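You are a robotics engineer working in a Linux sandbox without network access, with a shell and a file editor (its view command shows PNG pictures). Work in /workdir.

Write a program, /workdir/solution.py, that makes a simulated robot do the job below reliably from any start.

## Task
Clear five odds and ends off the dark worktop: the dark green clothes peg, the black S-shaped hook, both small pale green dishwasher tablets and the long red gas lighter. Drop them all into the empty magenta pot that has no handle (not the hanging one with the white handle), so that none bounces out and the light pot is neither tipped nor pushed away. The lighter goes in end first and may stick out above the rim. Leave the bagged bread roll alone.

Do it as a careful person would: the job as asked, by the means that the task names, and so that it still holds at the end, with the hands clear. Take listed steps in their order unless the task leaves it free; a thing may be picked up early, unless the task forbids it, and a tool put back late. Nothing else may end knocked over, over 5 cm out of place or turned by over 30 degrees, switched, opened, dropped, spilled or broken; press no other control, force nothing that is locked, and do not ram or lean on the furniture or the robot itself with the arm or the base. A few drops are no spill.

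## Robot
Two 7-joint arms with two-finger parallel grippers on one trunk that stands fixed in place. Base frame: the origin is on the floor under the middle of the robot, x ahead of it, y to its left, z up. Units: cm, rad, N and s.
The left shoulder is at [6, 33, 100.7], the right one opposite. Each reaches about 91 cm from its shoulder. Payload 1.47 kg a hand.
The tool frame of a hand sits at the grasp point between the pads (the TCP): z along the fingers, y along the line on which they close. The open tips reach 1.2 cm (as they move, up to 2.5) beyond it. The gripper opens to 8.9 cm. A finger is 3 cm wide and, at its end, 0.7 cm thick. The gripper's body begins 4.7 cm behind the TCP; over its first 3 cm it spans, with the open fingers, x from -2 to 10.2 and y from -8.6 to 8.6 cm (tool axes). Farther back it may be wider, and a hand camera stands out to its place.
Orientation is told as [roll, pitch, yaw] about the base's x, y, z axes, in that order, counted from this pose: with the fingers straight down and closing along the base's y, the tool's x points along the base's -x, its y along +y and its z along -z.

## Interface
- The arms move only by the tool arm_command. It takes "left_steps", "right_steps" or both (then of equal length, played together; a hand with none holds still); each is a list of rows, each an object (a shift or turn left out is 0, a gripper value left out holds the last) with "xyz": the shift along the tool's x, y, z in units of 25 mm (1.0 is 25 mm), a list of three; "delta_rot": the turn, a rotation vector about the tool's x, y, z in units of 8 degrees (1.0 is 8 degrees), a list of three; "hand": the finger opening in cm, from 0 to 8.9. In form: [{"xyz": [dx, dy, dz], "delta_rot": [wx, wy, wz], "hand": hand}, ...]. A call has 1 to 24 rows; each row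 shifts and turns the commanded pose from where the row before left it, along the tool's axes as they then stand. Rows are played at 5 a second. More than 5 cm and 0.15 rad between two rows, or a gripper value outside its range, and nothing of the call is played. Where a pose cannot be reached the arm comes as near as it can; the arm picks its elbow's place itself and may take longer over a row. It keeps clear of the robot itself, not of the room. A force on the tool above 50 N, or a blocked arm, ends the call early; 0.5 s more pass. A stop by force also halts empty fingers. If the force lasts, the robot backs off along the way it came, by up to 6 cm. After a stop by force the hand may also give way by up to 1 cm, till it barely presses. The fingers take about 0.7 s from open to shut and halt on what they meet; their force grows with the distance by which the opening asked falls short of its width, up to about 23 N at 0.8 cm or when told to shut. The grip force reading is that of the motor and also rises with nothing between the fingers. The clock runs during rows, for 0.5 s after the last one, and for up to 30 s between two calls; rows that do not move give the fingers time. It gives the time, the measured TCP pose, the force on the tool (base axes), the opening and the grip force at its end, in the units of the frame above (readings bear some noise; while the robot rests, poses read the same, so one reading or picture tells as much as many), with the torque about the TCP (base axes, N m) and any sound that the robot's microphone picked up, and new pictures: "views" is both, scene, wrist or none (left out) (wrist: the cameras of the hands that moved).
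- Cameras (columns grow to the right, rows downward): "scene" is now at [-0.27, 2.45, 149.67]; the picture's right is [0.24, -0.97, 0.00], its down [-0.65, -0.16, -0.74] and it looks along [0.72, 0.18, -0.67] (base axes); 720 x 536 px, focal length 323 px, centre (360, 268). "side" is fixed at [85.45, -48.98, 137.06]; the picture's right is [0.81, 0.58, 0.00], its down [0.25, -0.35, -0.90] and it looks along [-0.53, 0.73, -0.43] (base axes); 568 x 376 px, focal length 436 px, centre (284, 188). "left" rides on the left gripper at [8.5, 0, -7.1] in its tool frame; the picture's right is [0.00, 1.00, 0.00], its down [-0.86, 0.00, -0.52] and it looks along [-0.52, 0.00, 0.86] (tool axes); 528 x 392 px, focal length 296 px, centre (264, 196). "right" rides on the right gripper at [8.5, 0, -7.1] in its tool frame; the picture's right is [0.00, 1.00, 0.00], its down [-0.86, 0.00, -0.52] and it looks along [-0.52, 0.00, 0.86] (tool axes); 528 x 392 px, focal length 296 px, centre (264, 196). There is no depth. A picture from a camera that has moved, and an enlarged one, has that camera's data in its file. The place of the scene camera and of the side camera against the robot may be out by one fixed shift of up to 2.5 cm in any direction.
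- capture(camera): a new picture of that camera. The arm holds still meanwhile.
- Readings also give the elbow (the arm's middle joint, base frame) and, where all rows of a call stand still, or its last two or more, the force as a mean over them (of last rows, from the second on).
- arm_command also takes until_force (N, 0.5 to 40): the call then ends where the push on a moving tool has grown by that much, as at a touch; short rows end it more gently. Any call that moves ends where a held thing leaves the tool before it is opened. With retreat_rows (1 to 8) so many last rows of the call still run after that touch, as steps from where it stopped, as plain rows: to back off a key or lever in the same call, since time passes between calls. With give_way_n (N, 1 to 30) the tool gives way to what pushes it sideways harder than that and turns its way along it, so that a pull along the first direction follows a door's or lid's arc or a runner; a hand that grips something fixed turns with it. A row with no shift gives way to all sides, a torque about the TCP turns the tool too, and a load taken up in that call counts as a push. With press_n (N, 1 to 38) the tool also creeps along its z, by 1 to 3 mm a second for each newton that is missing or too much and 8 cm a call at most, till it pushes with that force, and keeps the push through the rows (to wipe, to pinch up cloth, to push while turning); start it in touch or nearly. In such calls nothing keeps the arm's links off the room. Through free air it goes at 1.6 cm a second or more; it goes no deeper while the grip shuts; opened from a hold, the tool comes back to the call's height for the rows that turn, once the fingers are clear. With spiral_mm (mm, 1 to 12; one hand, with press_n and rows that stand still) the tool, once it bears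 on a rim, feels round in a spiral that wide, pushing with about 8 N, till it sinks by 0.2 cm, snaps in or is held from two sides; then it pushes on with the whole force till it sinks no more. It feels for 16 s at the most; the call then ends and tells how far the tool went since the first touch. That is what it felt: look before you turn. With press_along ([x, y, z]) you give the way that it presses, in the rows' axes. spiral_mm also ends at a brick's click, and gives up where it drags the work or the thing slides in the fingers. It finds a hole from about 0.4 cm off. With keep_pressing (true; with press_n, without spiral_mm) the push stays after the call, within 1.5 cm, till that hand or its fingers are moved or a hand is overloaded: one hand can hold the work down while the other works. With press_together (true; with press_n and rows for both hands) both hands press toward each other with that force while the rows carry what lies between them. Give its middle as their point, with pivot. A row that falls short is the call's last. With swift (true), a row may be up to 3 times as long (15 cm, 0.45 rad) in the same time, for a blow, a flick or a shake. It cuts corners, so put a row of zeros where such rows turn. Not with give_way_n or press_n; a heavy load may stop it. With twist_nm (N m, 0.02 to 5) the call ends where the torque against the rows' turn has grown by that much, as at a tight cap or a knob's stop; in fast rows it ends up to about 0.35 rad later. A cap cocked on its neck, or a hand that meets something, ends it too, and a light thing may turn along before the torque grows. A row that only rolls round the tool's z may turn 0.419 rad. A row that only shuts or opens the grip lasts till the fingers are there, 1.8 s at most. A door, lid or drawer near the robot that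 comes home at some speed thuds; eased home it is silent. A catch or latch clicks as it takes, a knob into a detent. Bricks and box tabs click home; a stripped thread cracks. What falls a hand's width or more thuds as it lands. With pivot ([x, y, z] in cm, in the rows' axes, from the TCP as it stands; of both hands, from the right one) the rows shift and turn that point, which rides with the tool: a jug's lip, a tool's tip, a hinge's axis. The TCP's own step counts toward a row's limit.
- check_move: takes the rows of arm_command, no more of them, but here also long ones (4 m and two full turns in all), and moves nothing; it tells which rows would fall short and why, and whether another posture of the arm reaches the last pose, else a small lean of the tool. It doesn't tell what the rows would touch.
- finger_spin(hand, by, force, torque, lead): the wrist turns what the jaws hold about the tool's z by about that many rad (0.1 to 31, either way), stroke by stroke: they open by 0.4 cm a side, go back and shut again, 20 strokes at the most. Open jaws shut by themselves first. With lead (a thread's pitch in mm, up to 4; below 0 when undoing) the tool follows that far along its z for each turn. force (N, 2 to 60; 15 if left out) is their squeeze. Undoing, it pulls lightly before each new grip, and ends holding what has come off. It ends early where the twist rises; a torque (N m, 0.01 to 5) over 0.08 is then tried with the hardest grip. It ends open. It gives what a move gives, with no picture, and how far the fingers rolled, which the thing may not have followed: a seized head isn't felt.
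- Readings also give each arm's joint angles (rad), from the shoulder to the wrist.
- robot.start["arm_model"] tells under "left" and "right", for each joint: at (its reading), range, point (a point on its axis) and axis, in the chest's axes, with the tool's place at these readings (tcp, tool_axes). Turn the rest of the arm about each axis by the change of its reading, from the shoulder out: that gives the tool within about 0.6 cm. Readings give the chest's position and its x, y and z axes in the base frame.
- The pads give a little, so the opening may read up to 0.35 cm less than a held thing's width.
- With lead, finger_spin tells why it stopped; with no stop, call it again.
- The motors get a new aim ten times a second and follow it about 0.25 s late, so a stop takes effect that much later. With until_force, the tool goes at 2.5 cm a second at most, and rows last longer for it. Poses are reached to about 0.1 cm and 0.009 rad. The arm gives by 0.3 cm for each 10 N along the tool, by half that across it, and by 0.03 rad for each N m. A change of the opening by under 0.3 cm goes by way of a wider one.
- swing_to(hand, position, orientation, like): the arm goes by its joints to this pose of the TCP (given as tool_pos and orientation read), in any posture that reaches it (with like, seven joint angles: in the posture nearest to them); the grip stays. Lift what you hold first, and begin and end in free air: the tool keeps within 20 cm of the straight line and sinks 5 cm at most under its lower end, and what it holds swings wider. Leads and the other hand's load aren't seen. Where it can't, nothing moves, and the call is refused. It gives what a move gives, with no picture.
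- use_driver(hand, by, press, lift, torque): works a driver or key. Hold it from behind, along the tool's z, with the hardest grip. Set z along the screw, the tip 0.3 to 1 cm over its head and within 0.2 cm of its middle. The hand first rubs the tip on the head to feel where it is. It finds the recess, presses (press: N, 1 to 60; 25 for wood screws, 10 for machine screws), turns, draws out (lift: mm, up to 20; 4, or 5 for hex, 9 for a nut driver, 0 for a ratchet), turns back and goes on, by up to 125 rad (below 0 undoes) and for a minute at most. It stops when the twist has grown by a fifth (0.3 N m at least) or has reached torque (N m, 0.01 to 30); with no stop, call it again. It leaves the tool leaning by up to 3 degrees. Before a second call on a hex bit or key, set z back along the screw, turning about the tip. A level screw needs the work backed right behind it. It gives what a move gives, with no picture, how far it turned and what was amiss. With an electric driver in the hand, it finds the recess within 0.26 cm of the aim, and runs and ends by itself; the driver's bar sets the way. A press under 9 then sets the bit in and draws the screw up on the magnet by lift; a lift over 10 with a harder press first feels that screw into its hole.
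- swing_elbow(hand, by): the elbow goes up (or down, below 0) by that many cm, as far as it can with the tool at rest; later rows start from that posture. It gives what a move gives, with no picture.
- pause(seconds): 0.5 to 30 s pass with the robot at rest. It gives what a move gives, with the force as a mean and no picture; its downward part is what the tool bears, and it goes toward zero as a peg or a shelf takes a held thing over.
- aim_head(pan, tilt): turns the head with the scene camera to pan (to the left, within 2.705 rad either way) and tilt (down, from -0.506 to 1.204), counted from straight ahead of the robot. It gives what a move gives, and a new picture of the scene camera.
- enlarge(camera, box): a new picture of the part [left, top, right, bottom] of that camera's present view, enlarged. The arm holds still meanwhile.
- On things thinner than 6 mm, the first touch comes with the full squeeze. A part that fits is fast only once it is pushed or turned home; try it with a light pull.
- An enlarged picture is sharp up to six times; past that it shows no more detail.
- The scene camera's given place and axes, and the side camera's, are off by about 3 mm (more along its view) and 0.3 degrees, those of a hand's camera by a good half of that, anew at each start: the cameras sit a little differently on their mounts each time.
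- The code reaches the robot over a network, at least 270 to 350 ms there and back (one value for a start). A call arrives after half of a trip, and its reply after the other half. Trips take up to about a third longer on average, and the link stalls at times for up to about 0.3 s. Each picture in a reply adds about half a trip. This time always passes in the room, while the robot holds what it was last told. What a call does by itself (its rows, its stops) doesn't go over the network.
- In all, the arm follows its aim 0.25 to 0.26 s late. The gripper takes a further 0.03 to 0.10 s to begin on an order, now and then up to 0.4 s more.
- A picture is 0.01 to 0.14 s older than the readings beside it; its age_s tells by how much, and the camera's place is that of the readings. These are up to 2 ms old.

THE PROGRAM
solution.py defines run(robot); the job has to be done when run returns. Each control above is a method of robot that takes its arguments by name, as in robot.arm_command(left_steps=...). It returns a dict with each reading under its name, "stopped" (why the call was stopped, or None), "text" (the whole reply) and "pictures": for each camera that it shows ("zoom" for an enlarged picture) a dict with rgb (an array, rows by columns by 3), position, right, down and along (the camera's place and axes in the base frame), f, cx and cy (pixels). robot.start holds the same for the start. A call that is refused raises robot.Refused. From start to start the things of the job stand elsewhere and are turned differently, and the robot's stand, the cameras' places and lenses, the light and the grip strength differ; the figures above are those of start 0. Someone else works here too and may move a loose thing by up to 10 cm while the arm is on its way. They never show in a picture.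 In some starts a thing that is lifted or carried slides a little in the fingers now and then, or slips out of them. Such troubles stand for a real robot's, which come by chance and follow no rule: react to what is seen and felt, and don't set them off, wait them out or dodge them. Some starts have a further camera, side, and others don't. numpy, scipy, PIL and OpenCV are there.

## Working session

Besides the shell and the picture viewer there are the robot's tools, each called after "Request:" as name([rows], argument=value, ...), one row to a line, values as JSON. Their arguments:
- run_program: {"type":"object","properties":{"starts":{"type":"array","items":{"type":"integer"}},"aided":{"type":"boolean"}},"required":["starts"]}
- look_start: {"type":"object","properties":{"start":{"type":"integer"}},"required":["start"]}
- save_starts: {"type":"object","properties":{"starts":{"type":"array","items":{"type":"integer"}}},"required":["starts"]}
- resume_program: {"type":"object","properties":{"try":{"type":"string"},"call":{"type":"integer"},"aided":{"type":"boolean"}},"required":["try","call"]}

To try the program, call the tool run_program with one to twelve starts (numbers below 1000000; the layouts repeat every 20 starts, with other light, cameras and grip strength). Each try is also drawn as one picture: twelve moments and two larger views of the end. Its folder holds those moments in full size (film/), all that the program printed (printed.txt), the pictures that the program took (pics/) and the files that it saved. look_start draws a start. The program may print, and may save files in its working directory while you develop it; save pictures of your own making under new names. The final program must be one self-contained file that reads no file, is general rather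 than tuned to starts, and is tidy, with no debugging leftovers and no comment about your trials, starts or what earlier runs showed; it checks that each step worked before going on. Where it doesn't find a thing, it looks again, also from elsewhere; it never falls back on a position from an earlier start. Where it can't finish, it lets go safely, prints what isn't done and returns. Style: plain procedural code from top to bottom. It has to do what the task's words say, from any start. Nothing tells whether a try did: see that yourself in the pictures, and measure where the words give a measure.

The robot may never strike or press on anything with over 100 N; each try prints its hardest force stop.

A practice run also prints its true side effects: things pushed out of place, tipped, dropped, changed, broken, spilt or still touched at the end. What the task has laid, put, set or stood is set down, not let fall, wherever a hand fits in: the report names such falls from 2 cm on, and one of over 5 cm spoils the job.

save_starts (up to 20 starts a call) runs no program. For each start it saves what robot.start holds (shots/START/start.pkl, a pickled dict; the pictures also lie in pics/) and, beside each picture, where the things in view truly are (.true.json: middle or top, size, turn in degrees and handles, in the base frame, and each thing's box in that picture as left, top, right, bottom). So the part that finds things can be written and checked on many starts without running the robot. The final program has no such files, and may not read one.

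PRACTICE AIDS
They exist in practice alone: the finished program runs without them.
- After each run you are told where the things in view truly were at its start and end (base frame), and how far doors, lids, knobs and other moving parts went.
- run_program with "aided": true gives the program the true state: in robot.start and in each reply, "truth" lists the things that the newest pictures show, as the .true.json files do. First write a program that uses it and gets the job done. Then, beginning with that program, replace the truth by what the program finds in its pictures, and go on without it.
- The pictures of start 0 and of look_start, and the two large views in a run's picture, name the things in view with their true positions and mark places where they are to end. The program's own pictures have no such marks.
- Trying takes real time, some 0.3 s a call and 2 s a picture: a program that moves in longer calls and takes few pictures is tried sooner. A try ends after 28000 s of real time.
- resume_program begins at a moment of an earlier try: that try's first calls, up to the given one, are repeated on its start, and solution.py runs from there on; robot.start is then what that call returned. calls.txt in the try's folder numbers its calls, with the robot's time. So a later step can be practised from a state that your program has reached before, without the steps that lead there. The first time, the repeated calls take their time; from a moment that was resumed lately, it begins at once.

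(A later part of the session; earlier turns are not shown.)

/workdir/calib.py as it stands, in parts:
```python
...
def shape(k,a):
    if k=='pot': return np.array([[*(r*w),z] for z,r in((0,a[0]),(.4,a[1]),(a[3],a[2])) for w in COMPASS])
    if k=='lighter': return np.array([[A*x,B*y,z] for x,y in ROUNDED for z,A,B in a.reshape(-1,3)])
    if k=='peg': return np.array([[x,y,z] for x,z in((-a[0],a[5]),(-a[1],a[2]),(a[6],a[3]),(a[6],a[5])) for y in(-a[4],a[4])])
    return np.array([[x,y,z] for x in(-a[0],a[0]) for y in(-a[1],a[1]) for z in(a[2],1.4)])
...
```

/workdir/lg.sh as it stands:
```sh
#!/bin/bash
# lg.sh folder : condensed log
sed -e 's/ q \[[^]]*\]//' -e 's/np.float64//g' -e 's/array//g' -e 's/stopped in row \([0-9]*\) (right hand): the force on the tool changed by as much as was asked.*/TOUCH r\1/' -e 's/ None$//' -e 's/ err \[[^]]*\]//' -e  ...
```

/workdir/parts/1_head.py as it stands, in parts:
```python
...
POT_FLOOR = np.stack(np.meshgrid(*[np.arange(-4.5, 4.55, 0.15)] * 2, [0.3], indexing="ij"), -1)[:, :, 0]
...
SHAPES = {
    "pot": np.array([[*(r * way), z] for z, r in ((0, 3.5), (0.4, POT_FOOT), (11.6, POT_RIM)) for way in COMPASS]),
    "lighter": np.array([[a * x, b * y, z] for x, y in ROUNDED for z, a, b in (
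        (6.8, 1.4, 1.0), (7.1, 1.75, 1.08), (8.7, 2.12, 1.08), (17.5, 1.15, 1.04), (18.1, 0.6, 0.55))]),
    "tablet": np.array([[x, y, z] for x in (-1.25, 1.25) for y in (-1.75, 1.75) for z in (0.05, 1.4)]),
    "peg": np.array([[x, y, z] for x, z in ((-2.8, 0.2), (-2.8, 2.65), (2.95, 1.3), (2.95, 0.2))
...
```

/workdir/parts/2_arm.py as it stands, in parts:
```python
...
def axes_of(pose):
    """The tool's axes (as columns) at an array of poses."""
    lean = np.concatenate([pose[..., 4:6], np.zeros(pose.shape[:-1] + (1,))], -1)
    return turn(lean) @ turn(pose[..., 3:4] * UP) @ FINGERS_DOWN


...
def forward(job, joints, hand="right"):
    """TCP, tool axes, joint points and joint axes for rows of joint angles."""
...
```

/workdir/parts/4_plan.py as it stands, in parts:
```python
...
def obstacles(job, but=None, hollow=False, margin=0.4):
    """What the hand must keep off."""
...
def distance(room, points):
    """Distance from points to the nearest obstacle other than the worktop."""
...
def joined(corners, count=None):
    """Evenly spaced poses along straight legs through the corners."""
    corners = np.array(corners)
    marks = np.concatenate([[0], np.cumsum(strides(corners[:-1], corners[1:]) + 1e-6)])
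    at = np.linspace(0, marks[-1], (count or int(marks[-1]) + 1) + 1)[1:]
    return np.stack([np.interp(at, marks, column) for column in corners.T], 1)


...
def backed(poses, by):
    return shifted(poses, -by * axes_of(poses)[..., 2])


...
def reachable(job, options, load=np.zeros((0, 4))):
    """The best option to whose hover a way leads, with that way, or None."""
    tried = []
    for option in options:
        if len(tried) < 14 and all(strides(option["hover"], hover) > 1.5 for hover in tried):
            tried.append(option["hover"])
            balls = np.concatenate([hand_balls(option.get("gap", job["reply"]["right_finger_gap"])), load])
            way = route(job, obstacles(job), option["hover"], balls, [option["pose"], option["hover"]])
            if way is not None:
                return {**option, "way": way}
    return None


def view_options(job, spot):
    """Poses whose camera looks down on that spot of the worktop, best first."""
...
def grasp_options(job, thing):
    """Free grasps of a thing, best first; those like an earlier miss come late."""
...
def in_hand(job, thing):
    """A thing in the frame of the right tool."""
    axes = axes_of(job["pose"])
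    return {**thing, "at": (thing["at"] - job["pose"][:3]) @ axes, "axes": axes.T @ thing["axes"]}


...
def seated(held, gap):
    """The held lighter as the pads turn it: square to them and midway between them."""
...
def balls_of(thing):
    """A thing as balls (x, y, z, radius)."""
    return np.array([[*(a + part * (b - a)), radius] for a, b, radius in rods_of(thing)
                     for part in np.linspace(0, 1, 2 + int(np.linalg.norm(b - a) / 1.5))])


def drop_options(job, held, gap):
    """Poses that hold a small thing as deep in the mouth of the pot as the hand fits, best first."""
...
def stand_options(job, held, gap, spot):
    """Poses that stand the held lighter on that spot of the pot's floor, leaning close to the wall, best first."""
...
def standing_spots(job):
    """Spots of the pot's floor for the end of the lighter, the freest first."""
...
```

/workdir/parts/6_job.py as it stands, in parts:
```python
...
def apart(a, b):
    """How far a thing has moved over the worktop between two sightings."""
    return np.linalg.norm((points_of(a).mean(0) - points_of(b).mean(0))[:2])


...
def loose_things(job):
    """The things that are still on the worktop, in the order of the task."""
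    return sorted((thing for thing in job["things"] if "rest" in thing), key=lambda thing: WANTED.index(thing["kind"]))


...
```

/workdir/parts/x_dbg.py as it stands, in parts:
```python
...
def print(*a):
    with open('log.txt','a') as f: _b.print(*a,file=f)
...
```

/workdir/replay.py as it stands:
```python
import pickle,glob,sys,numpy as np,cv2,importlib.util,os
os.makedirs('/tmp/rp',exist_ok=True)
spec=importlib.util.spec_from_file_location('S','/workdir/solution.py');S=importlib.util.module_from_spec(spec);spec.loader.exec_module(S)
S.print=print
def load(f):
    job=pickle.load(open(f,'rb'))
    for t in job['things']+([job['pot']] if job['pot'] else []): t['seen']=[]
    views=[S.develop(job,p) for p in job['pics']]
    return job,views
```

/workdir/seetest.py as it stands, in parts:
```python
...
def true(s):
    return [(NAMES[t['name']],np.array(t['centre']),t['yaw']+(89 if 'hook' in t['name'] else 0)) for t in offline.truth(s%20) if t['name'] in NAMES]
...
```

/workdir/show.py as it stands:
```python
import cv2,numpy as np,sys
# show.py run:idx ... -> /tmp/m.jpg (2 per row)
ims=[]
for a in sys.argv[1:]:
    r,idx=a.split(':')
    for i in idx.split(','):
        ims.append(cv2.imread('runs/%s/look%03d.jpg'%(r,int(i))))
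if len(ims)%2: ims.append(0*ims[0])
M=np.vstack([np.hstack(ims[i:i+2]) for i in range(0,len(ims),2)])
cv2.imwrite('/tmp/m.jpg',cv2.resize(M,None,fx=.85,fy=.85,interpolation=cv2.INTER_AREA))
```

Request:
run_program(starts=[71,72,74,75,76,77,78,79,80,86,93])

```text
start 71: the program ran to its end; ended at 257 s after 133 calls; force stops 0; side effects: none; picture: runs/018_start71/film.png
truly, at the start (base frame, cm): green peg middle [69.7, 13.5, 87.2], turned -13.0 degrees; magenta pot middle [73.1, 0.6, 92.3], turned 40.0 degrees; dishwasher tablet middle [60.0, 17.0, 87.2], turned -90.0 degrees; black S-hook middle [58.9, 0.2, 87.4], turned 1.0 degrees; dishwasher tablet middle [59.1, 10.1, 87.2], turned -95.0 degrees; red gas lighter middle [61.1, -12.2, 96.5], turned 75.0 degrees; lighter's button middle [62.2, -12.9, 95.8], slid to -0.0 (shut 0.0, open 0.3)
truly, at the end (base frame, cm): green peg middle [73.6, 0.3, 87.5], turned -14.0 degrees; magenta pot middle [73.1, 0.6, 92.3], turned 40.0 degrees; dishwasher tablet middle [72.4, 2.1, 89.1], turned -126.0 degrees; black S-hook middle [74.3, 1.4, 88.5], turned 36.0 degrees; dishwasher tablet middle [73.0, -1.3, 88.7], turned -1.0 degrees; red gas lighter middle [73.8, -1.6, 95.8], turned 12.0 degrees; lighter's button middle [73.2, -2.7, 94.9], slid to -0.0 (shut 0.0, open 0.3); peg's jaw middle [73.5, -0.5, 87.5], turned to -0.0 degrees (shut 0.0, open 30.0); bread roll in a bag middle [60.8, 38.2, 88.8]; dishwasher start button middle [53.5, -5.8, 73.0], slid to -0.0 (shut 0.0, open 0.3); wooden paddle board middle [68.2, 32.5, 103.2], turned -90.0 degrees; terracotta mug middle [74.7, 21.0, 108.5], turned -2.0 degrees; washing-up liquid middle [86.6, 7.4, 98.8], turned -24.0 degrees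; thin wooden board middle [70.4, 37.3, 101.8], turned -90.0 degrees; tap spout middle [95.3, -24.3, 96.2], turned to 0.0 degrees (shut 0.0, open 22.0); dishwasher program dial middle [52.9, 34.0, 73.5], turned to 0.0 degrees (shut 0.0, open 180.0)
truly, parts that move: lighter's button slides from 0 (shut) to 3 (open) mm: -0 at the start, -0 to -0 on the way, -0 at the end; peg's jaw turns from 0 (shut) to 30 (open) degrees: -0 at the start, -0 to -0 on the way, -0 at the end; dishwasher program dial turns from 0 (shut) to 180 (open) degrees: 0 at the start, 0 to 0 on the way, 0 at the end; dishwasher start button slides from 0 (shut) to 3 (open) mm: -0 at the start, -0 to -0 on the way, -0 at the end; tap spout turns from 0 (shut) to 22 (open) degrees: 0 at the start, 0 to 0 on the way, 0 at the end; water stop cock turns from 0 (shut) to 90 (open) degrees: 90 at the start, 90 to 90 on the way, 90 at the end
Done: all five things are in the pot.

start 72: the program ran to its end; ended at 873 s after 398 calls; force stops 0; side effects: none; picture: runs/018_start72/film.png
truly, at the start (base frame, cm): green peg middle [47.2, 11.3, 87.2], turned -52.0 degrees; magenta pot middle [63.8, 8.6, 92.3], turned -13.0 degrees; dishwasher tablet middle [54.8, 3.9, 87.2], turned -2.0 degrees; black S-hook middle [48.9, 0.2, 87.4], turned 1.0 degrees; dishwasher tablet middle [52.9, -8.7, 87.2], turned -53.0 degrees; red gas lighter middle [76.0, -9.6, 96.5], turned 62.0 degrees; terracotta mug middle [64.7, 21.0, 108.5], turned -2.0 degrees; wooden paddle board middle [58.2, 32.5, 103.2], turned -90.0 degrees; peg's jaw middle [47.3, 11.2, 88.0], turned to -0.0 degrees (shut 0.0, open 30.0); thin wooden board middle [60.4, 37.3, 101.8], turned -90.0 degrees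; small steel bowl middle [72.5, 31.3, 114.7], turned -90.0 degrees; steel plate middle [67.9, 41.8, 117.9], turned -128.0 degrees; black and white mug middle [67.0, 32.2, 98.1], turned -102.0 degrees; bread roll in a bag middle [50.8, 38.2, 88.8]
truly, at the end (base frame, cm): green peg middle [47.1, 11.4, 87.2], turned -52.0 degrees; magenta pot middle [65.5, 15.1, 92.3], turned -14.0 degrees; dishwasher tablet middle [53.5, 3.9, 87.2], turned 1.0 degrees; black S-hook middle [47.7, 0.0, 87.5], turned 18.0 degrees; dishwasher tablet middle [52.7, -8.5, 87.2], turned -54.0 degrees; red gas lighter middle [76.0, -9.6, 96.5], turned 62.0 degrees; wooden paddle board middle [58.2, 32.5, 103.2], turned -90.0 degrees; bread roll in a bag middle [50.8, 38.2, 88.8]; peg's jaw middle [47.2, 11.2, 88.0], turned to -0.0 degrees (shut 0.0, open 30.0); thin wooden board middle [60.4, 37.3, 101.8], turned -90.0 degrees; lighter's button middle [76.9, -10.6, 95.8], slid to -0.0 (shut 0.0, open 0.3); terracotta mug middle [64.7, 21.0, 108.5], turned -2.0 degrees; dishwasher program dial middle [42.9, 34.0, 73.5], turned to 0.0 degrees (shut 0.0, open 180.0); black and white mug middle [67.0, 32.2, 98.1], turned -102.0 degrees; dishwasher start button middle [43.5, -5.8, 73.0], slid to -0.0 (shut 0.0, open 0.3); steel plate middle [67.9, 41.8, 117.9], turned -128.0 degrees
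truly, parts that move: peg's jaw turns from 0 (shut) to 30 (open) degrees: -0 at the start, -0 to -0 on the way, -0 at the end; dishwasher program dial turns from 0 (shut) to 180 (open) degrees: 0 at the start, 0 to 0 on the way, 0 at the end; dishwasher power button slides from 0 (shut) to 3 (open) mm: -0 at the start, -0 to -0 on the way, -0 at the end; lighter's button slides from 0 (shut) to 3 (open) mm: -0 at the start, -0 to -0 on the way, -0 at the end; dishwasher start button slides from 0 (shut) to 3 (open) mm: -0 at the start, -0 to -0 on the way, -0 at the end; tap spout turns from 0 (shut) to 22 (open) degrees: 0 at the start, 0 to 0 on the way, 0 at the end
Not done: still on the worktop: ['tablet', 'tablet', 'lighter'] not found: ['peg', 'hook']

start 74: the program ran to its end; ended at 272 s after 132 calls; force stops 0; side effects: none; picture: runs/018_start74/film.png
truly, at the start (base frame, cm): green peg middle [67.5, -4.5, 87.2], turned -125.0 degrees; magenta pot middle [57.8, 4.2, 92.3], turned 95.0 degrees; dishwasher tablet middle [46.1, 15.2, 87.2], turned 166.0 degrees; black S-hook middle [48.9, 0.2, 87.4], turned 1.0 degrees; dishwasher tablet middle [56.7, -8.4, 87.2], turned -139.0 degrees; red gas lighter middle [73.9, -0.6, 96.5], turned -89.0 degrees; terracotta mug middle [64.7, 21.0, 108.5], turned -2.0 degrees; wooden paddle board middle [58.2, 32.5, 103.2], turned -90.0 degrees; thin wooden board middle [60.4, 37.3, 101.8], turned -90.0 degrees; small steel bowl middle [72.5, 31.3, 114.7], turned -90.0 degrees; steel plate middle [67.9, 41.8, 117.9], turned -128.0 degrees; bread roll in a bag middle [50.8, 38.2, 88.8]; black and white mug middle [67.0, 32.2, 98.1], turned -102.0 degrees
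truly, at the end (base frame, cm): green peg middle [57.5, 4.7, 87.7], turned -73.0 degrees; magenta pot middle [57.8, 4.1, 92.3], turned 95.0 degrees; dishwasher tablet middle [58.7, 4.5, 90.1], turned -66.0 degrees; black S-hook middle [58.0, 4.0, 88.1], turned 65.0 degrees; dishwasher tablet middle [56.6, 3.1, 88.8], turned 176.0 degrees; red gas lighter middle [59.6, 5.6, 96.9], turned -143.0 degrees; wooden paddle board middle [58.2, 32.5, 103.2], turned -90.0 degrees; lighter's button middle [59.2, 6.9, 96.2], slid to -0.0 (shut 0.0, open 0.3); bread roll in a bag middle [50.8, 38.2, 88.8]; thin wooden board middle [60.4, 37.3, 101.8], turned -90.0 degrees; peg's jaw middle [57.4, 4.5, 88.4], turned to -0.0 degrees (shut 0.0, open 30.0); terracotta mug middle [64.7, 21.0, 108.5], turned -2.0 degrees; dishwasher program dial middle [42.9, 34.0, 73.5], turned to 0.0 degrees (shut 0.0, open 180.0); dishwasher start button middle [43.5, -5.8, 73.0], slid to -0.0 (shut 0.0, open 0.3); black and white mug middle [67.0, 32.2, 98.1], turned -102.0 degrees; steel plate middle [67.9, 41.8, 117.9], turned -128.0 degrees
truly, parts that move: dishwasher program dial turns from 0 (shut) to 180 (open) degrees: 0 at the start, 0 to 0 on the way, 0 at the end; dishwasher power button slides from 0 (shut) to 3 (open) mm: -0 at the start, -0 to -0 on the way, -0 at the end; peg's jaw turns from 0 (shut) to 30 (open) degrees: -0 at the start, -0 to -0 on the way, -0 at the end; lighter's button slides from 0 (shut) to 3 (open) mm: -0 at the start, -0 to -0 on the way, -0 at the end; dishwasher start button slides from 0 (shut) to 3 (open) mm: -0 at the start, -0 to -0 on the way, -0 at the end; tap spout turns from 0 (shut) to 22 (open) degrees: 0 at the start, 0 to 0 on the way,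 0 at the end; tap knob turns from 0 (shut) to 85 (open) degrees: 0 at the start, 0 to 0 on the way, 0 at the end
Done: all five things are in the pot.

start 75: the program ran to its end; ended at 275 s after 139 calls; force stops 0; side effects: none; picture: runs/018_start75/film.png
truly, at the start (base frame, cm): green peg middle [58.7, -11.5, 87.2], turned 96.0 degrees; magenta pot middle [65.0, 7.0, 92.3], turned 94.0 degrees; dishwasher tablet middle [55.0, 17.0, 87.2], turned -90.0 degrees; black S-hook middle [53.9, 0.2, 87.4], turned 1.0 degrees; dishwasher tablet middle [68.3, -12.2, 87.2], turned 79.0 degrees; red gas lighter middle [78.1, -11.7, 96.5], turned -31.0 degrees; terracotta mug middle [69.7, 21.0, 108.5], turned -2.0 degrees; wooden paddle board middle [63.2, 32.5, 103.2], turned -90.0 degrees; thin wooden board middle [65.4, 37.3, 101.8], turned -90.0 degrees; bread roll in a bag middle [55.7, 38.2, 88.8]; small steel bowl middle [77.5, 31.3, 114.7], turned -90.0 degrees
truly, at the end (base frame, cm): green peg middle [65.2, 6.2, 87.7], turned 45.0 degrees; magenta pot middle [65.0, 7.1, 92.3], turned 94.0 degrees; dishwasher tablet middle [66.3, 8.5, 88.9], turned -138.0 degrees; black S-hook middle [66.0, 7.1, 87.8], turned -7.0 degrees; dishwasher tablet middle [62.9, 8.4, 88.2], turned -143.0 degrees; red gas lighter middle [62.8, 5.4, 96.6], turned 19.0 degrees; lighter's button middle [63.0, 4.2, 95.7], slid to -0.0 (shut 0.0, open 0.3); wooden paddle board middle [63.2, 32.5, 103.2], turned -90.0 degrees; bread roll in a bag middle [55.7, 38.2, 88.8]; peg's jaw middle [65.4, 6.2, 88.5], turned to -0.0 degrees (shut 0.0, open 30.0); thin wooden board middle [65.4, 37.3, 101.8], turned -90.0 degrees; dishwasher start button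 middle [48.5, -5.8, 73.0], slid to -0.0 (shut 0.0, open 0.3); terracotta mug middle [69.7, 21.0, 108.5], turned -2.0 degrees; dishwasher program dial middle [47.9, 34.0, 73.5], turned to 0.0 degrees (shut 0.0, open 180.0); washing-up liquid middle [81.6, 7.4, 98.8], turned -24.0 degrees; tap spout middle [90.3, -24.2, 96.2], turned to 0.0 degrees (shut 0.0, open 22.0)
truly, parts that move: dishwasher program dial turns from 0 (shut) to 180 (open) degrees: 0 at the start, 0 to 0 on the way, 0 at the end; dishwasher power button slides from 0 (shut) to 3 (open) mm: -0 at the start, -0 to -0 on the way, -0 at the end; peg's jaw turns from 0 (shut) to 30 (open) degrees: -0 at the start, -0 to -0 on the way, -0 at the end; lighter's button slides from 0 (shut) to 3 (open) mm: -0 at the start, -0 to -0 on the way, -0 at the end; dishwasher start button slides from 0 (shut) to 3 (open) mm: -0 at the start, -0 to -0 on the way, -0 at the end; tap spout turns from 0 (shut) to 22 (open) degrees: 0 at the start, 0 to 0 on the way, 0 at the end; tap knob turns from 0 (shut) to 85 (open) degrees: 0 at the start, 0 to 0 on the way, 0 at the end
Done: all five things are in the pot.

start 76: the program ran to its end; ended at 270 s after 138 calls; force stops 0; side effects: none; picture: runs/018_start76/film.png
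truly, at the start (base frame, cm): green peg middle [51.9, 9.7, 87.2], turned 114.0 degrees; magenta pot middle [62.2, 7.3, 92.3], turned -81.0 degrees; dishwasher tablet middle [47.8, 16.1, 87.2], turned -14.0 degrees; black S-hook middle [48.9, 0.2, 87.4], turned 1.0 degrees; dishwasher tablet middle [72.9, -8.4, 87.2], turned 69.0 degrees; red gas lighter middle [61.7, -12.4, 96.5], turned 167.0 degrees; terracotta mug middle [64.7, 21.0, 108.5], turned -2.0 degrees; wooden paddle board middle [58.2, 32.5, 103.2], turned -90.0 degrees; peg's jaw middle [51.8, 9.8, 88.0], turned to -0.0 degrees (shut 0.0, open 30.0); thin wooden board middle [60.4, 37.3, 101.8], turned -90.0 degrees; small steel bowl middle [72.5, 31.3, 114.7], turned -90.0 degrees; steel plate middle [67.9, 41.8, 117.9], turned -128.0 degrees; lighter's button middle [62.4, -11.3, 95.8], slid to -0.0 (shut 0.0, open 0.3); black and white mug middle [67.0, 32.2, 98.1], turned -102.0 degrees; bread roll in a bag middle [50.8, 38.2, 88.8]
truly, at the end (base frame, cm): green peg middle [62.7, 6.7, 87.6], turned -177.0 degrees; magenta pot middle [62.2, 7.2, 92.3], turned -80.0 degrees; dishwasher tablet middle [62.8, 4.9, 88.2], turned -125.0 degrees; black S-hook middle [62.4, 8.6, 87.9], turned -101.0 degrees; dishwasher tablet middle [61.9, 9.3, 88.9], turned 11.0 degrees; red gas lighter middle [63.5, 8.5, 95.7], turned -158.0 degrees; wooden paddle board middle [58.2, 32.5, 103.2], turned -90.0 degrees; bread roll in a bag middle [50.8, 38.2, 88.8]; thin wooden board middle [60.4, 37.3, 101.8], turned -90.0 degrees; terracotta mug middle [64.7, 21.0, 108.5], turned -2.0 degrees; peg's jaw middle [62.5, 6.7, 88.4], turned to -0.0 degrees (shut 0.0, open 30.0); dishwasher program dial middle [42.9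, 34.0, 73.5], turned to 0.0 degrees (shut 0.0, open 180.0); black and white mug middle [67.0, 32.2, 98.1], turned -102.0 degrees; dishwasher start button middle [43.5, -5.8, 73.0], slid to -0.0 (shut 0.0, open 0.3); steel plate middle [67.9, 41.8, 117.9], turned -128.0 degrees; dishwasher power button middle [43.5, 45.0, 73.0], slid to -0.0 (shut 0.0, open 0.3)
truly, parts that move: peg's jaw turns from 0 (shut) to 30 (open) degrees: -0 at the start, -0 to -0 on the way, -0 at the end; lighter's button slides from 0 (shut) to 3 (open) mm: -0 at the start, -0 to -0 on the way, -0 at the end; dishwasher program dial turns from 0 (shut) to 180 (open) degrees: 0 at the start, 0 to 0 on the way, 0 at the end; dishwasher power button slides from 0 (shut) to 3 (open) mm: -0 at the start, -0 to -0 on the way, -0 at the end; dishwasher start button slides from 0 (shut) to 3 (open) mm: -0 at the start, -0 to -0 on the way, -0 at the end; tap spout turns from 0 (shut) to 22 (open) degrees: 0 at the start, 0 to 0 on the way, 0 at the end; tap knob turns from 0 (shut) to 85 (open) degrees: 0 at the start, 0 to 0 on the way, 0 at the end
Done: all five things are in the pot.

start 77: the program ran to its end; ended at 258 s after 135 calls; force stops 0; side effects: none; picture: runs/018_start77/film.png
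truly, at the start (base frame, cm): green peg middle [68.9, 13.4, 87.2], turned 175.0 degrees; magenta pot middle [66.3, 3.1, 92.3], turned -159.0 degrees; dishwasher tablet middle [55.3, 14.5, 87.2], turned -9.0 degrees; black S-hook middle [53.9, 0.2, 87.4], turned 1.0 degrees; dishwasher tablet middle [63.7, -12.0, 87.2], turned -37.0 degrees; red gas lighter middle [76.6, -9.1, 96.5], turned 43.0 degrees
truly, at the end (base frame, cm): green peg middle [65.5, 3.4, 87.5], turned -141.0 degrees; magenta pot middle [66.3, 3.1, 92.3], turned -158.0 degrees; dishwasher tablet middle [67.0, 1.6, 88.3], turned -49.0 degrees; black S-hook middle [66.6, 2.9, 88.3], turned 42.0 degrees; dishwasher tablet middle [65.9, 3.8, 89.5], turned 10.0 degrees; red gas lighter middle [64.9, 2.0, 95.7], turned 28.0 degrees; lighter's button middle [65.5, 0.9, 94.9], slid to -0.0 (shut 0.0, open 0.3); peg's jaw middle [64.9, 3.9, 87.5], turned to -0.0 degrees (shut 0.0, open 30.0); wooden paddle board middle [63.2, 32.5, 103.2], turned -90.0 degrees; bread roll in a bag middle [55.8, 38.2, 88.8]; thin wooden board middle [65.4, 37.3, 101.8], turned -90.0 degrees; dishwasher start button middle [48.5, -5.8, 73.0], slid to -0.0 (shut 0.0, open 0.3); terracotta mug middle [69.7, 21.0, 108.5], turned -2.0 degrees; dishwasher program dial middle [47.9, 34.0, 73.5], turned to 0.0 degrees (shut 0.0, open 180.0); washing-up liquid middle [81.6, 7.4, 98.8], turned -24.0 degrees; tap spout middle [90.3, -24.3, 96.2], turned to 0.0 degrees (shut 0.0, open 22.0)
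truly, parts that move: dishwasher program dial turns from 0 (shut) to 180 (open) degrees: 0 at the start, 0 to 0 on the way, 0 at the end; dishwasher power button slides from 0 (shut) to 3 (open) mm: -0 at the start, -0 to -0 on the way, -0 at the end; lighter's button slides from 0 (shut) to 3 (open) mm: -0 at the start, -0 to -0 on the way, -0 at the end; peg's jaw turns from 0 (shut) to 30 (open) degrees: -0 at the start, -0 to -0 on the way, -0 at the end; dishwasher start button slides from 0 (shut) to 3 (open) mm: -0 at the start, -0 to -0 on the way, -0 at the end; tap spout turns from 0 (shut) to 22 (open) degrees: 0 at the start, 0 to 0 on the way, 0 at the end; tap knob turns from 0 (shut) to 85 (open) degrees: 0 at the start, 0 to 0 on the way, 0 at the end; water stop cock turns from 0 (shut) to 90 (open) degrees: 90 at the start, 90 to 90 on the way, 90 at the end
Done: all five things are in the pot.

start 78: the program ran to its end; ended at 292 s after 145 calls; force stops 0; side effects: none; picture: runs/018_start78/film.png
truly, at the start (base frame, cm): green peg middle [52.6, 6.0, 87.2], turned -15.0 degrees; magenta pot middle [69.1, -4.2, 92.3], turned 13.0 degrees; dishwasher tablet middle [56.7, 13.9, 87.2], turned -80.0 degrees; black S-hook middle [53.9, 0.2, 87.4], turned 1.0 degrees; dishwasher tablet middle [52.9, -12.1, 87.2], turned -159.0 degrees; red gas lighter middle [64.4, 12.8, 96.5], turned 97.0 degrees
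truly, at the end (base frame, cm): green peg middle [68.4, -3.5, 87.8], turned -129.0 degrees; magenta pot middle [69.1, -4.2, 92.3], turned 13.0 degrees; dishwasher tablet middle [70.3, -4.7, 88.9], turned -80.0 degrees; black S-hook middle [68.9, -5.9, 88.1], turned 86.0 degrees; dishwasher tablet middle [70.4, -2.7, 89.5], turned 139.0 degrees; red gas lighter middle [69.1, -6.9, 96.9], turned 47.0 degrees; peg's jaw middle [67.9, -3.3, 88.4], turned to -0.0 degrees (shut 0.0, open 30.0); wooden paddle board middle [63.2, 32.5, 103.2], turned -90.0 degrees; bread roll in a bag middle [55.8, 38.2, 88.8]; thin wooden board middle [65.4, 37.3, 101.8], turned -90.0 degrees; dishwasher start button middle [48.5, -5.8, 73.0], slid to -0.0 (shut 0.0, open 0.3); terracotta mug middle [69.7, 21.0, 108.5], turned -2.0 degrees; dishwasher program dial middle [47.9, 34.0, 73.5], turned to 0.0 degrees (shut 0.0, open 180.0); washing-up liquid middle [81.6, 7.4, 98.8], turned -24.0 degrees; tap spout middle [90.3, -24.3, 96.2], turned to 0.0 degrees (shut 0.0, open 22.0)
truly, parts that move: peg's jaw turns from 0 (shut) to 30 (open) degrees: -0 at the start, -0 to -0 on the way, -0 at the end; dishwasher program dial turns from 0 (shut) to 180 (open) degrees: 0 at the start, 0 to 0 on the way, 0 at the end; dishwasher power button slides from 0 (shut) to 3 (open) mm: -0 at the start, -0 to -0 on the way, -0 at the end; dishwasher start button slides from 0 (shut) to 3 (open) mm: -0 at the start, -0 to -0 on the way, -0 at the end; tap spout turns from 0 (shut) to 22 (open) degrees: 0 at the start, 0 to 0 on the way, 0 at the end; lighter's button slides from 0 (shut) to 3 (open) mm: -0 at the start, -0 to -0 on the way, -0 at the end; dishwasher door turns from 0 (shut) to 88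 (open) degrees: -0 at the start, -0 to -0 on the way, -0 at the end; tap knob turns from 0 (shut) to 85 (open) degrees: 0 at the start, 0 to 0 on the way, 0 at the end
Done: all five things are in the pot.

start 79: the program ran to its end; ended at 274 s after 142 calls; force stops 0; side effects: none; picture: runs/018_start79/film.png
truly, at the start (base frame, cm): green peg middle [70.3, -6.5, 87.2], turned -169.0 degrees; magenta pot middle [70.3, 4.2, 92.3], turned -136.0 degrees; dishwasher tablet middle [58.1, 16.5, 87.2], turned 23.0 degrees; black S-hook middle [58.9, 0.2, 87.4], turned 1.0 degrees; dishwasher tablet middle [79.9, -11.7, 87.2], turned 21.0 degrees; red gas lighter middle [68.1, -12.5, 96.5], turned 94.0 degrees; terracotta mug middle [74.7, 21.0, 108.5], turned -2.0 degrees; wooden paddle board middle [68.2, 32.5, 103.2], turned -90.0 degrees
truly, at the end (base frame, cm): green peg middle [70.6, 2.8, 87.6], turned -166.0 degrees; magenta pot middle [70.2, 4.2, 92.3], turned -136.0 degrees; dishwasher tablet middle [69.4, 2.8, 89.4], turned 2.0 degrees; black S-hook middle [70.9, 5.3, 87.8], turned -105.0 degrees; dishwasher tablet middle [68.6, 5.1, 88.1], turned 136.0 degrees; red gas lighter middle [69.0, 2.9, 95.7], turned 39.0 degrees; lighter's button middle [69.7, 2.0, 94.8], slid to -0.0 (shut 0.0, open 0.3); peg's jaw middle [70.5, 2.7, 88.4], turned to -0.0 degrees (shut 0.0, open 30.0); bread roll in a bag middle [60.8, 38.2, 88.8]; dishwasher start button middle [53.5, -5.8, 73.0], slid to -0.0 (shut 0.0, open 0.3); wooden paddle board middle [68.2, 32.5, 103.2], turned -90.0 degrees; terracotta mug middle [74.7, 21.0, 108.5], turned -2.0 degrees; washing-up liquid middle [86.6, 7.4, 98.8], turned -24.0 degrees;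 thin wooden board middle [70.4, 37.3, 101.8], turned -90.0 degrees; tap spout middle [95.3, -24.3, 96.2], turned to 0.0 degrees (shut 0.0, open 22.0); dishwasher program dial middle [52.9, 34.0, 73.5], turned to 0.0 degrees (shut 0.0, open 180.0)
truly, parts that move: dishwasher program dial turns from 0 (shut) to 180 (open) degrees: 0 at the start, 0 to 0 on the way, 0 at the end; peg's jaw turns from 0 (shut) to 30 (open) degrees: -0 at the start, -0 to 0.4 on the way, -0 at the end; dishwasher start button slides from 0 (shut) to 3 (open) mm: -0 at the start, -0 to -0 on the way, -0 at the end; tap spout turns from 0 (shut) to 22 (open) degrees: 0 at the start, 0 to 0 on the way, 0 at the end; tap knob turns from 0 (shut) to 85 (open) degrees: 0 at the start, 0 to 0 on the way, 0 at the end; lighter's button slides from 0 (shut) to 3 (open) mm: -0 at the start, -0 to -0 on the way, -0 at the end
Done: all five things are in the pot.

start 80: the program ran to its end; ended at 256 s after 133 calls; force stops 0; side effects: none; picture: runs/018_start80/film.png
truly, at the start (base frame, cm): green peg middle [57.4, 1.2, 87.2], turned -12.0 degrees; magenta pot middle [63.0, 9.0, 92.3], turned -90.0 degrees; dishwasher tablet middle [54.7, 14.7, 87.2], turned 3.0 degrees; black S-hook middle [48.9, 5.2, 87.4], turned 1.0 degrees; dishwasher tablet middle [56.2, -6.6, 87.2], turned 12.0 degrees; red gas lighter middle [49.1, -3.0, 96.5], turned 146.0 degrees; terracotta mug middle [64.7, 26.0, 108.5], turned -2.0 degrees; lighter's button middle [50.1, -2.2, 95.8], slid to -0.0 (shut 0.0, open 0.3); wooden paddle board middle [58.2, 37.5, 103.2], turned -90.0 degrees; thin wooden board middle [60.4, 42.3, 101.8], turned -90.0 degrees; small steel bowl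 middle [72.5, 36.3, 114.7], turned -90.0 degrees; bread roll in a bag middle [50.8, 43.2, 88.8]; steel plate middle [67.9, 46.8, 117.9], turned -128.0 degrees; peg's jaw middle [57.6, 1.2, 88.0], turned to -0.0 degrees (shut 0.0, open 30.0); black and white mug middle [67.0, 37.2, 98.1], turned -102.0 degrees
truly, at the end (base frame, cm): green peg middle [61.6, 9.2, 87.5], turned -98.0 degrees; magenta pot middle [63.0, 9.0, 92.3], turned -90.0 degrees; dishwasher tablet middle [62.2, 9.2, 89.4], turned -16.0 degrees; black S-hook middle [63.3, 8.9, 88.2], turned 58.0 degrees; dishwasher tablet middle [64.4, 8.1, 88.4], turned -41.0 degrees; red gas lighter middle [64.6, 10.9, 96.9], turned -135.0 degrees; wooden paddle board middle [58.2, 37.5, 103.2], turned -90.0 degrees; bread roll in a bag middle [50.8, 43.2, 88.8]; lighter's button middle [64.0, 12.1, 96.2], slid to -0.0 (shut 0.0, open 0.3); thin wooden board middle [60.4, 42.3, 101.8], turned -90.0 degrees; terracotta mug middle [64.7, 26.0, 108.5], turned -2.0 degrees; peg's jaw middle [62.3, 8.9, 87.5], turned to -0.0 degrees (shut 0.0, open 30.0); dishwasher start button middle [43.5, -0.8, 73.0], slid to -0.0 (shut 0.0, open 0.3); dishwasher program dial middle [42.9, 39.0, 73.5], turned to 0.0 degrees (shut 0.0, open 180.0); black and white mug middle [67.0, 37.2, 98.1], turned -102.0 degrees; washing-up liquid middle [76.6, 12.4, 98.8], turned -24.0 degrees
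truly, parts that move: lighter's button slides from 0 (shut) to 3 (open) mm: -0 at the start, -0 to -0 on the way, -0 at the end; peg's jaw turns from 0 (shut) to 30 (open) degrees: -0 at the start, -0 to -0 on the way, -0 at the end; dishwasher program dial turns from 0 (shut) to 180 (open) degrees: 0 at the start, 0 to 0 on the way, 0 at the end; dishwasher start button slides from 0 (shut) to 3 (open) mm: -0 at the start, -0 to -0 on the way, -0 at the end; tap spout turns from 0 (shut) to 22 (open) degrees: 0 at the start, 0 to 0 on the way, 0 at the end
Done: all five things are in the pot.

start 86: the program ran to its end; ended at 250 s after 135 calls; force stops 0; side effects: none; picture: runs/018_start86/film.png
truly, at the start (base frame, cm): green peg middle [70.8, 14.8, 87.2], turned -175.0 degrees; magenta pot middle [70.5, 3.4, 92.3], turned -161.0 degrees; dishwasher tablet middle [57.9, 7.3, 87.2], turned 110.0 degrees; black S-hook middle [58.9, 0.2, 87.4], turned 1.0 degrees; dishwasher tablet middle [66.2, -11.5, 87.2], turned -44.0 degrees; red gas lighter middle [78.0, -6.8, 96.5], turned 70.0 degrees; wooden paddle board middle [68.2, 32.5, 103.2], turned -90.0 degrees; terracotta mug middle [74.7, 21.0, 108.5], turned -2.0 degrees; thin wooden board middle [70.4, 37.3, 101.8], turned -90.0 degrees
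truly, at the end (base frame, cm): green peg middle [69.5, 4.8, 87.6], turned -145.0 degrees; magenta pot middle [70.5, 3.4, 92.3], turned -161.0 degrees; dishwasher tablet middle [71.1, 2.7, 88.1], turned 94.0 degrees; black S-hook middle [70.4, 1.8, 88.4], turned -113.0 degrees; dishwasher tablet middle [69.0, 4.5, 89.4], turned -19.0 degrees; red gas lighter middle [72.6, 2.1, 95.7], turned 66.0 degrees; peg's jaw middle [69.4, 4.7, 88.4], turned to -0.0 degrees (shut 0.0, open 30.0); bread roll in a bag middle [60.8, 38.2, 88.8]; dishwasher start button middle [53.5, -5.8, 73.0], slid to -0.0 (shut 0.0, open 0.3); wooden paddle board middle [68.2, 32.5, 103.2], turned -90.0 degrees; terracotta mug middle [74.7, 21.0, 108.5], turned -2.0 degrees; washing-up liquid middle [86.6, 7.4, 98.8], turned -24.0 degrees; thin wooden board middle [70.4, 37.3, 101.8], turned -90.0 degrees; dishwasher program dial middle [52.9, 34.0, 73.5], turned to 0.0 degrees (shut 0.0, open 180.0); tap spout middle [95.3, -24.3, 96.2], turned to 0.0 degrees (shut 0.0, open 22.0)
truly, parts that move: peg's jaw turns from 0 (shut) to 30 (open) degrees: -0 at the start, -0 to 0.2 on the way, -0 at the end; dishwasher program dial turns from 0 (shut) to 180 (open) degrees: 0 at the start, 0 to 0 on the way, 0 at the end; dishwasher start button slides from 0 (shut) to 3 (open) mm: -0 at the start, -0 to -0 on the way, -0 at the end; tap spout turns from 0 (shut) to 22 (open) degrees: 0 at the start, 0 to 0 on the way, 0 at the end; tap knob turns from 0 (shut) to 85 (open) degrees: 0 at the start, 0 to 0 on the way, 0 at the end; lighter's button slides from 0 (shut) to 3 (open) mm: -0 at the start, -0 to -0 on the way, -0 at the end; water stop cock turns from 0 (shut) to 90 (open) degrees: 90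 at the start, 90 to 90 on the way, 90 at the end
Done: all five things are in the pot.

start 93: the program ran to its end; ended at 263 s after 136 calls; force stops 0; side effects: none; picture: runs/018_start93/film.png
truly, at the start (base frame, cm): green peg middle [62.4, -11.4, 87.2], turned 144.0 degrees; magenta pot middle [64.4, -2.2, 92.3], turned -92.0 degrees; dishwasher tablet middle [58.3, 7.5, 87.2], turned -53.0 degrees; black S-hook middle [53.9, 0.2, 87.4], turned 1.0 degrees; dishwasher tablet middle [55.2, -13.0, 87.2], turned 14.0 degrees; red gas lighter middle [74.0, -9.1, 96.5], turned -112.0 degrees
truly, at the end (base frame, cm): green peg middle [64.6, -3.5, 87.6], turned -175.0 degrees; magenta pot middle [64.4, -2.2, 92.3], turned -92.0 degrees; dishwasher tablet middle [62.6, -1.7, 88.3], turned -5.0 degrees; black S-hook middle [64.7, -1.5, 88.4], turned 35.0 degrees; dishwasher tablet middle [63.0, -0.6, 89.6], turned -48.0 degrees; red gas lighter middle [63.0, -3.3, 95.7], turned -110.0 degrees; lighter's button middle [62.4, -2.2, 95.0], slid to -0.0 (shut 0.0, open 0.3); peg's jaw middle [64.3, -2.7, 87.5], turned to -0.0 degrees (shut 0.0, open 30.0); wooden paddle board middle [63.2, 32.5, 103.2], turned -90.0 degrees; bread roll in a bag middle [55.8, 38.2, 88.8]; thin wooden board middle [65.4, 37.3, 101.8], turned -90.0 degrees; dishwasher start button middle [48.5, -5.8, 73.0], slid to -0.0 (shut 0.0, open 0.3); terracotta mug middle [69.7, 21.0, 108.5], turned -2.0 degrees; dishwasher program dial middle [47.9, 34.0, 73.5], turned to 0.0 degrees (shut 0.0, open 180.0); washing-up liquid middle [81.6, 7.4, 98.8], turned -24.0 degrees; tap spout middle [90.3, -24.3, 96.2], turned to 0.0 degrees (shut 0.0, open 22.0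)
truly, parts that move: dishwasher program dial turns from 0 (shut) to 180 (open) degrees: 0 at the start, 0 to 0 on the way, 0 at the end; dishwasher power button slides from 0 (shut) to 3 (open) mm: -0 at the start, -0 to -0 on the way, -0 at the end; peg's jaw turns from 0 (shut) to 30 (open) degrees: -0 at the start, -0 to -0 on the way, -0 at the end; lighter's button slides from 0 (shut) to 3 (open) mm: -0 at the start, -0 to -0 on the way, -0 at the end; dishwasher start button slides from 0 (shut) to 3 (open) mm: -0 at the start, -0 to -0 on the way, -0 at the end; tap spout turns from 0 (shut) to 22 (open) degrees: 0 at the start, 0 to 0 on the way, 0 at the end; tap knob turns from 0 (shut) to 85 (open) degrees: 0 at the start, 0 to 0 on the way, 0 at the end
Done: all five things are in the pot.
```

```bash
cd /workdir && ./lg.sh 018_start72 | head -42 | cut -c1-230; python3 show.py 018_start72:1,2,3,4
```

```text
 swing t 1.9 left [-0.014, -0.25, 0.171, 1.602, -0.005, 1.798, -2.391] [42.58, 26.69, 120.48]
 swing t 7.8 left [-0.508, -1.314, 0.002, 2.712, 0.686, 1.482, 1.944] [29.28, 28.57, 110.18]
pot [63.48 8.49 86.93] 0.7356309975553376 corner
 mv t 15.2 [ 50.33 -6.42 113.04 -2.26 0.24 -0.4 ] gap 8.87 F [-0.3, 0.3, 0.4]
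 mv t 17.0 [ 52.39 -5.36 111.96 -2.6 0.28 -0.46] gap 8.87 F [0.7, 0.0, -0.8]
 edges 0.19 0.23
pot [63.39 8.49 86.92] 0.5022831594013653 corner [ 44.29 -15.26 86.92]
 look3 pot [63.39 8.49 86.92] True 0.51 lig* r0 [76.1 -9.6] y52 e0.68 | peg* r0 [46.9 11.2] y-53 e0.17 | hoo* r0 [48.6 0.4] y88 e0.00 | tab* r0 [52.5 -8.8] y-52 e0.22 | tab* r0 [54.4 3.8] y175 e0.22
 mv t 24.0 [ 60.47 6.38 111.96 -2.52 0.32 -0.44] gap 8.87 F [-0.5, -0.3, 0.2]
 look4 pot [63.44 8.53 86.89] True 0.55 peg r0 [46.9 11.2] y-53 e0.17 | lig* r0 [76. -9.6] y47 e0.79 | hoo* r0 [48.8 0.5] y87 e0.00 | tab* r0 [54.4 3.9] y176 e0.25 | tab* r0 [52.5 -8.8] y125 e0.26
 change False
== peg [46.93 11.24 86.93] [46.93 11.24 89.62 -4.07 0. -0. ] 3.2 1.97
 gap 3.2 3.2 0.1 [-0.2, -0.3, -0.5]
 mv t 35.6 [46.93 11.24 97.62 -4.07 0. 0. ] gap 3.2 F [-0.2, 0.2, 0.0]
 look5 pot [63.44 8.53 86.89] False 0.55 lig r0 [76. -9.6] y47 e0.79 | hoo r0 [48.8 0.5] y87 e0.00 | tab r0 [54.4 3.9] y176 e0.25 | tab r0 [52.5 -8.8] y125 e0.26 | peg* r0 [47.2 11.3] y-52 e0.60
 at hover (True, (0.23)) (([47.15, 11.29, 89.62, -4.06, 0. , -0. ]), (3.2), (1.97))
 gap 3.2 3.2 0.1 [0.5, 0.7, -0.6]
 mv t 41.5 [47.15 11.29 97.62 -4.06 0. 0. ] gap 3.2 F [-0.1, -0.2, 0.5]
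 mv t 43.0 [47.15 11.29 94.12 -4.06 0. 0. ] gap 3.2 F [0.3, -0.3, 0.7]
 mv t 45.5 [47.15 11.29 90.82 -4.06 0. 0. ] gap 3.2 F [0.2, 0.2, 0.2]
 mv t 48.9 [47.16 11.27 88.97 -4.05 -0. 0. ] gap 3.2 F [-0.2, -0.7, 0.5] TOUCH r12
 higher -0.42 86.5
 mv t 49.9 [47.15 11.29 89.2 -4.06 0. 0. ] gap 3.2 F [-1.1, -0.3, -0.3]
 gap 0 1.19 27.9 [-0.4, 0.6, -0.2]
 mv t 52.9 [47.15 11.29 91.7 -4.06 0. 0. ] gap 1.19 F [-0.2, 0.0, -0.5]
 mv t 57.5 [ 62.87 7.86 105.43 -5.41 0.19 -0.16] gap 1.19 F [-0.6, 0.2, 0.0]
 look6 pot [65.36 14.66 87.11] True 0.22 lig r0 [76. -9.6] y47 e0.79 | hoo r0 [48.8 0.5] y87 e0.00 | tab r0 [54.4 3.9] y176 e0.25 | tab r0 [52.5 -8.8] y125 e0.26
 over pot True
LET GO
 mv t 63.1 [47.15 11.29 97.62 -4.06 0. -0. ] gap 1.19 F [0.2, -0.2, -0.4]
 mv t 68.4 [47.15 11.29 89.2 -4.06 0. 0. ] gap 1.19 F [0.3, -0.6, 1.4]
 gap 3.2 3.15 0.0 [0.5, 0.2, -0.5]
 mv t 71.5 [47.15 11.29 93.2 -4.06 0. 0. ] gap 3.24 F [-0.3, 0.4, 0.2]
 mv t 77.4 [ 62.69 7.8 111.73 -1.94 0.64 -0.25] gap 3.17 F [-0.1, 0.8, 0.4]
 gap 8.9 8.84 0.0 [1.0, 0.2, -0.1]
 look7 pot [65.34 14.79 87.06] True 0.33 tab r0 [52.5 -8.8] y125 e0.26 | lig* r0 [76. -9.6] y47 e0.91 | hoo* r0 [48.7 0.3] y89 e0.00 | tab* r0 [54.5 3.8] y177 e0.35
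 change 0.0
== hook [48.68 0.25 86.76] [48.94 -2.67 89.4 -1.57 0. -0. ] 2.678961116346321 1.93
 gap 2.678961116346321 2.69 0.0 [0.3, 0.0, 0.0]
 mv t 88.3 [48.94 -2.67 97.4 -1.57 0. 0. ] gap 2.69 F [-0.9, 0.2, -0.1]
 look8 pot [65.34 14.79 87.06] False 0.33 tab r0 [52.5 -8.8] y125 e0.26 | lig* r0 [76. -9.9] y-84 e1.06 | hoo* r0 [48.8 0.5] y87 e0.00 | tab* r0 [54.5 3.8] y-2 e0.35
 at hover (True, (0.33)) (([48.95, -2.31, 89.4 , -1.62, 0. , -0. ]), (2.7007343103108337), (1.93))[ WARN:0@0.018] global loadsave.cpp:275 findDecoder imread_('runs/018_start72/look001.jpg'): can't open/read file: check file path/integrity
[ WARN:0@0.018] global loadsave.cpp:275 findDecoder imread_('runs/018_start72/look002.jpg'): can't open/read file: check file path/integrity
Traceback (most recent call last):
  File "/workdir/show.py", line 9, in <module>
    M=np.vstack([np.hstack(ims[i:i+2]) for i in range(0,len(ims),2)])
ValueError: all the input arrays must have same number of dimensions, but the array at index 0 has 2 dimension(s) and the array at index 1 has 3 dimension(s)
```

View /workdir/runs/018_start72/look003.jpg

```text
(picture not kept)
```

```bash
cd /workdir && python3 - <<'E'
import json,glob
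for f in sorted(glob.glob('shots/0/pics/*scene*.true.json')+glob.glob('start0/pics/*scene*.true.json'))[:1]:
    d=json.load(open(f));L=d if isinstance(d,list) else d.get('things',d)
    for t in L:
        if any(k in str(t.get('name')) for k in('mug','paddle','liquid','magenta')): print({k:v for k,v in t.items() if k in('name','middle','size','top','turn')})
E
cat > mcpot.py <<'E'
import sys,time;sys.path.insert(0,'/workdir')
from replay import *
from multiprocessing import Pool
np.set_printoptions(precision=1,suppress=True,linewidth=200)
FS={int(f.split('start')[1].split('/')[0])%20:f for f in sorted(glob.glob('runs/01[58]_*/look005.pkl'))}
def one(n):
    rng=np.random.default_rng(n);f=FS[n%20]
    job=pickle.load(open(f,'rb'));j4=pickle.load(open(f.replace('005','004'),'rb'))
    for k in('aim','pose','joints','reply'): job[k]=j4[k]
    job['misses']=[];job['floor']=np.ones(S.POT_FLOOR.shape[:2])*rng.random(S.POT_FLOOR.shape[:2])
    p0=job['pot']['at'].copy()
    for _ in range(999):
        a=rng.uniform(0,6.28);p=p0+rng.uniform(5,10)*np.array([np.cos(a),np.sin(a),0]);rel=p-job['corner']
        job['pot']['at']=p0+[0,0,900]
        ring=p+S.SHAPES['pot']
        if rel[0]>4.5 and rel[1]>4.5 and S.distance(S.obstacles(job,margin=0),np.vstack([ring,ring*[1,1,0]+[0,0,p[2]+6]])).min()>0.2 and all(S.apart(t,{**job['pot'],'at':p})>6 for t in job['things']): break
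    job['pot']['at']=p;out=[]
    t0=time.time();view=S.reachable(job,S.view_options(job,p))
    if not view: out.append('view')
    for t in S.loose_things(job):
        g=S.reachable(job,S.grasp_options(job,t))
        job['things']=[o for o in job['things'] if o is not t]
        if not g: out.append('grasp-'+t['kind']);continue
        paths=S.joined([job['aim'],*g['way'],g['pose'],S.backed(g['pose'],2.5)])
        j2={**job,'pose':g['pose']};held=S.in_hand(j2,t)
        q=job['joints'].copy()
        for pose in paths:
            for _ in range(2):
                tcp,ax,pts,h=S.forward(job,q[None]);e=np.r_[(pose[:3]-tcp[0])/100,S.Rotation.from_matrix(S.axes_of(pose)@ax[0].T).as_rotvec()]
                J=np.concatenate([np.cross(h[0],tcp[0]-pts[0])/100,h[0]],1);q=q+J@np.linalg.solve(J.T@J+1e-6*np.eye(6),e)
        gap={'peg':1.2,'hook':.4,'tablet':3,'lighter':2.05}[t['kind']]
        j2.update(aim=paths[-1],pose=paths[-1],joints=q,reply={**job['reply'],'right_finger_gap':gap})
        if t['kind']=='lighter':
            held=S.seated(held,gap);ok=any(S.reachable(j2,S.stand_options(j2,held,gap+2,s),S.balls_of(held)) for s in S.standing_spots(j2))
        else: ok=S.reachable(j2,S.drop_options(j2,held,gap+1.2),S.balls_of(held))
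        if not ok: out.append(t['kind'])
    return n,p[:2],rel[:2],out,round(time.time()-t0)
N=eval(sys.argv[1]);R=Pool(2).map(one,N,1)
for r in R:
    if r[3]: print(*r)
print(sum(not r[3] for r in R),len(R),np.mean([r[4] for r in R]))
E
time python3 mcpot.py "range(60)"
```

```text
{'name': 'magenta pot', 'size': [10.6, 10.3, 11.5]}
{'name': 'terracotta mug', 'size': [10.5, 6.6, 7.0]}
{'name': 'wooden paddle board', 'size': [31.0, 2.3, 19.0]}
{'name': 'black and white mug', 'size': [11.3, 7.4, 9.2]}
0 [66.1 18.4] [21.7 28.7] ['hook'] 10
2 [73.  -1.6] [23.6  8.8] ['lighter'] 66
7 [65.3 15.2] [15.9 30.5] ['peg', 'hook', 'tablet', 'tablet'] 12
16 [64.9 14. ] [20.8 29.5] ['peg', 'hook'] 11
22 [72.3 -5.2] [22.9  5.1] ['lighter'] 63
27 [63.9 14.6] [14.5 29.8] ['peg', 'hook'] 11
36 [62.3 13.9] [18.2 29.4] ['peg', 'hook'] 10
37 [60.9  3.4] [11.8 18.5] ['grasp-peg'] 9
46 [65.8  8.1] [11.5 23.2] ['grasp-peg'] 9
55 [71.2 13. ] [21.6 28.4] ['hook'] 14
50 60 13.6
real	6m50.370s
user	13m12.715s
sys	0m9.337s
```

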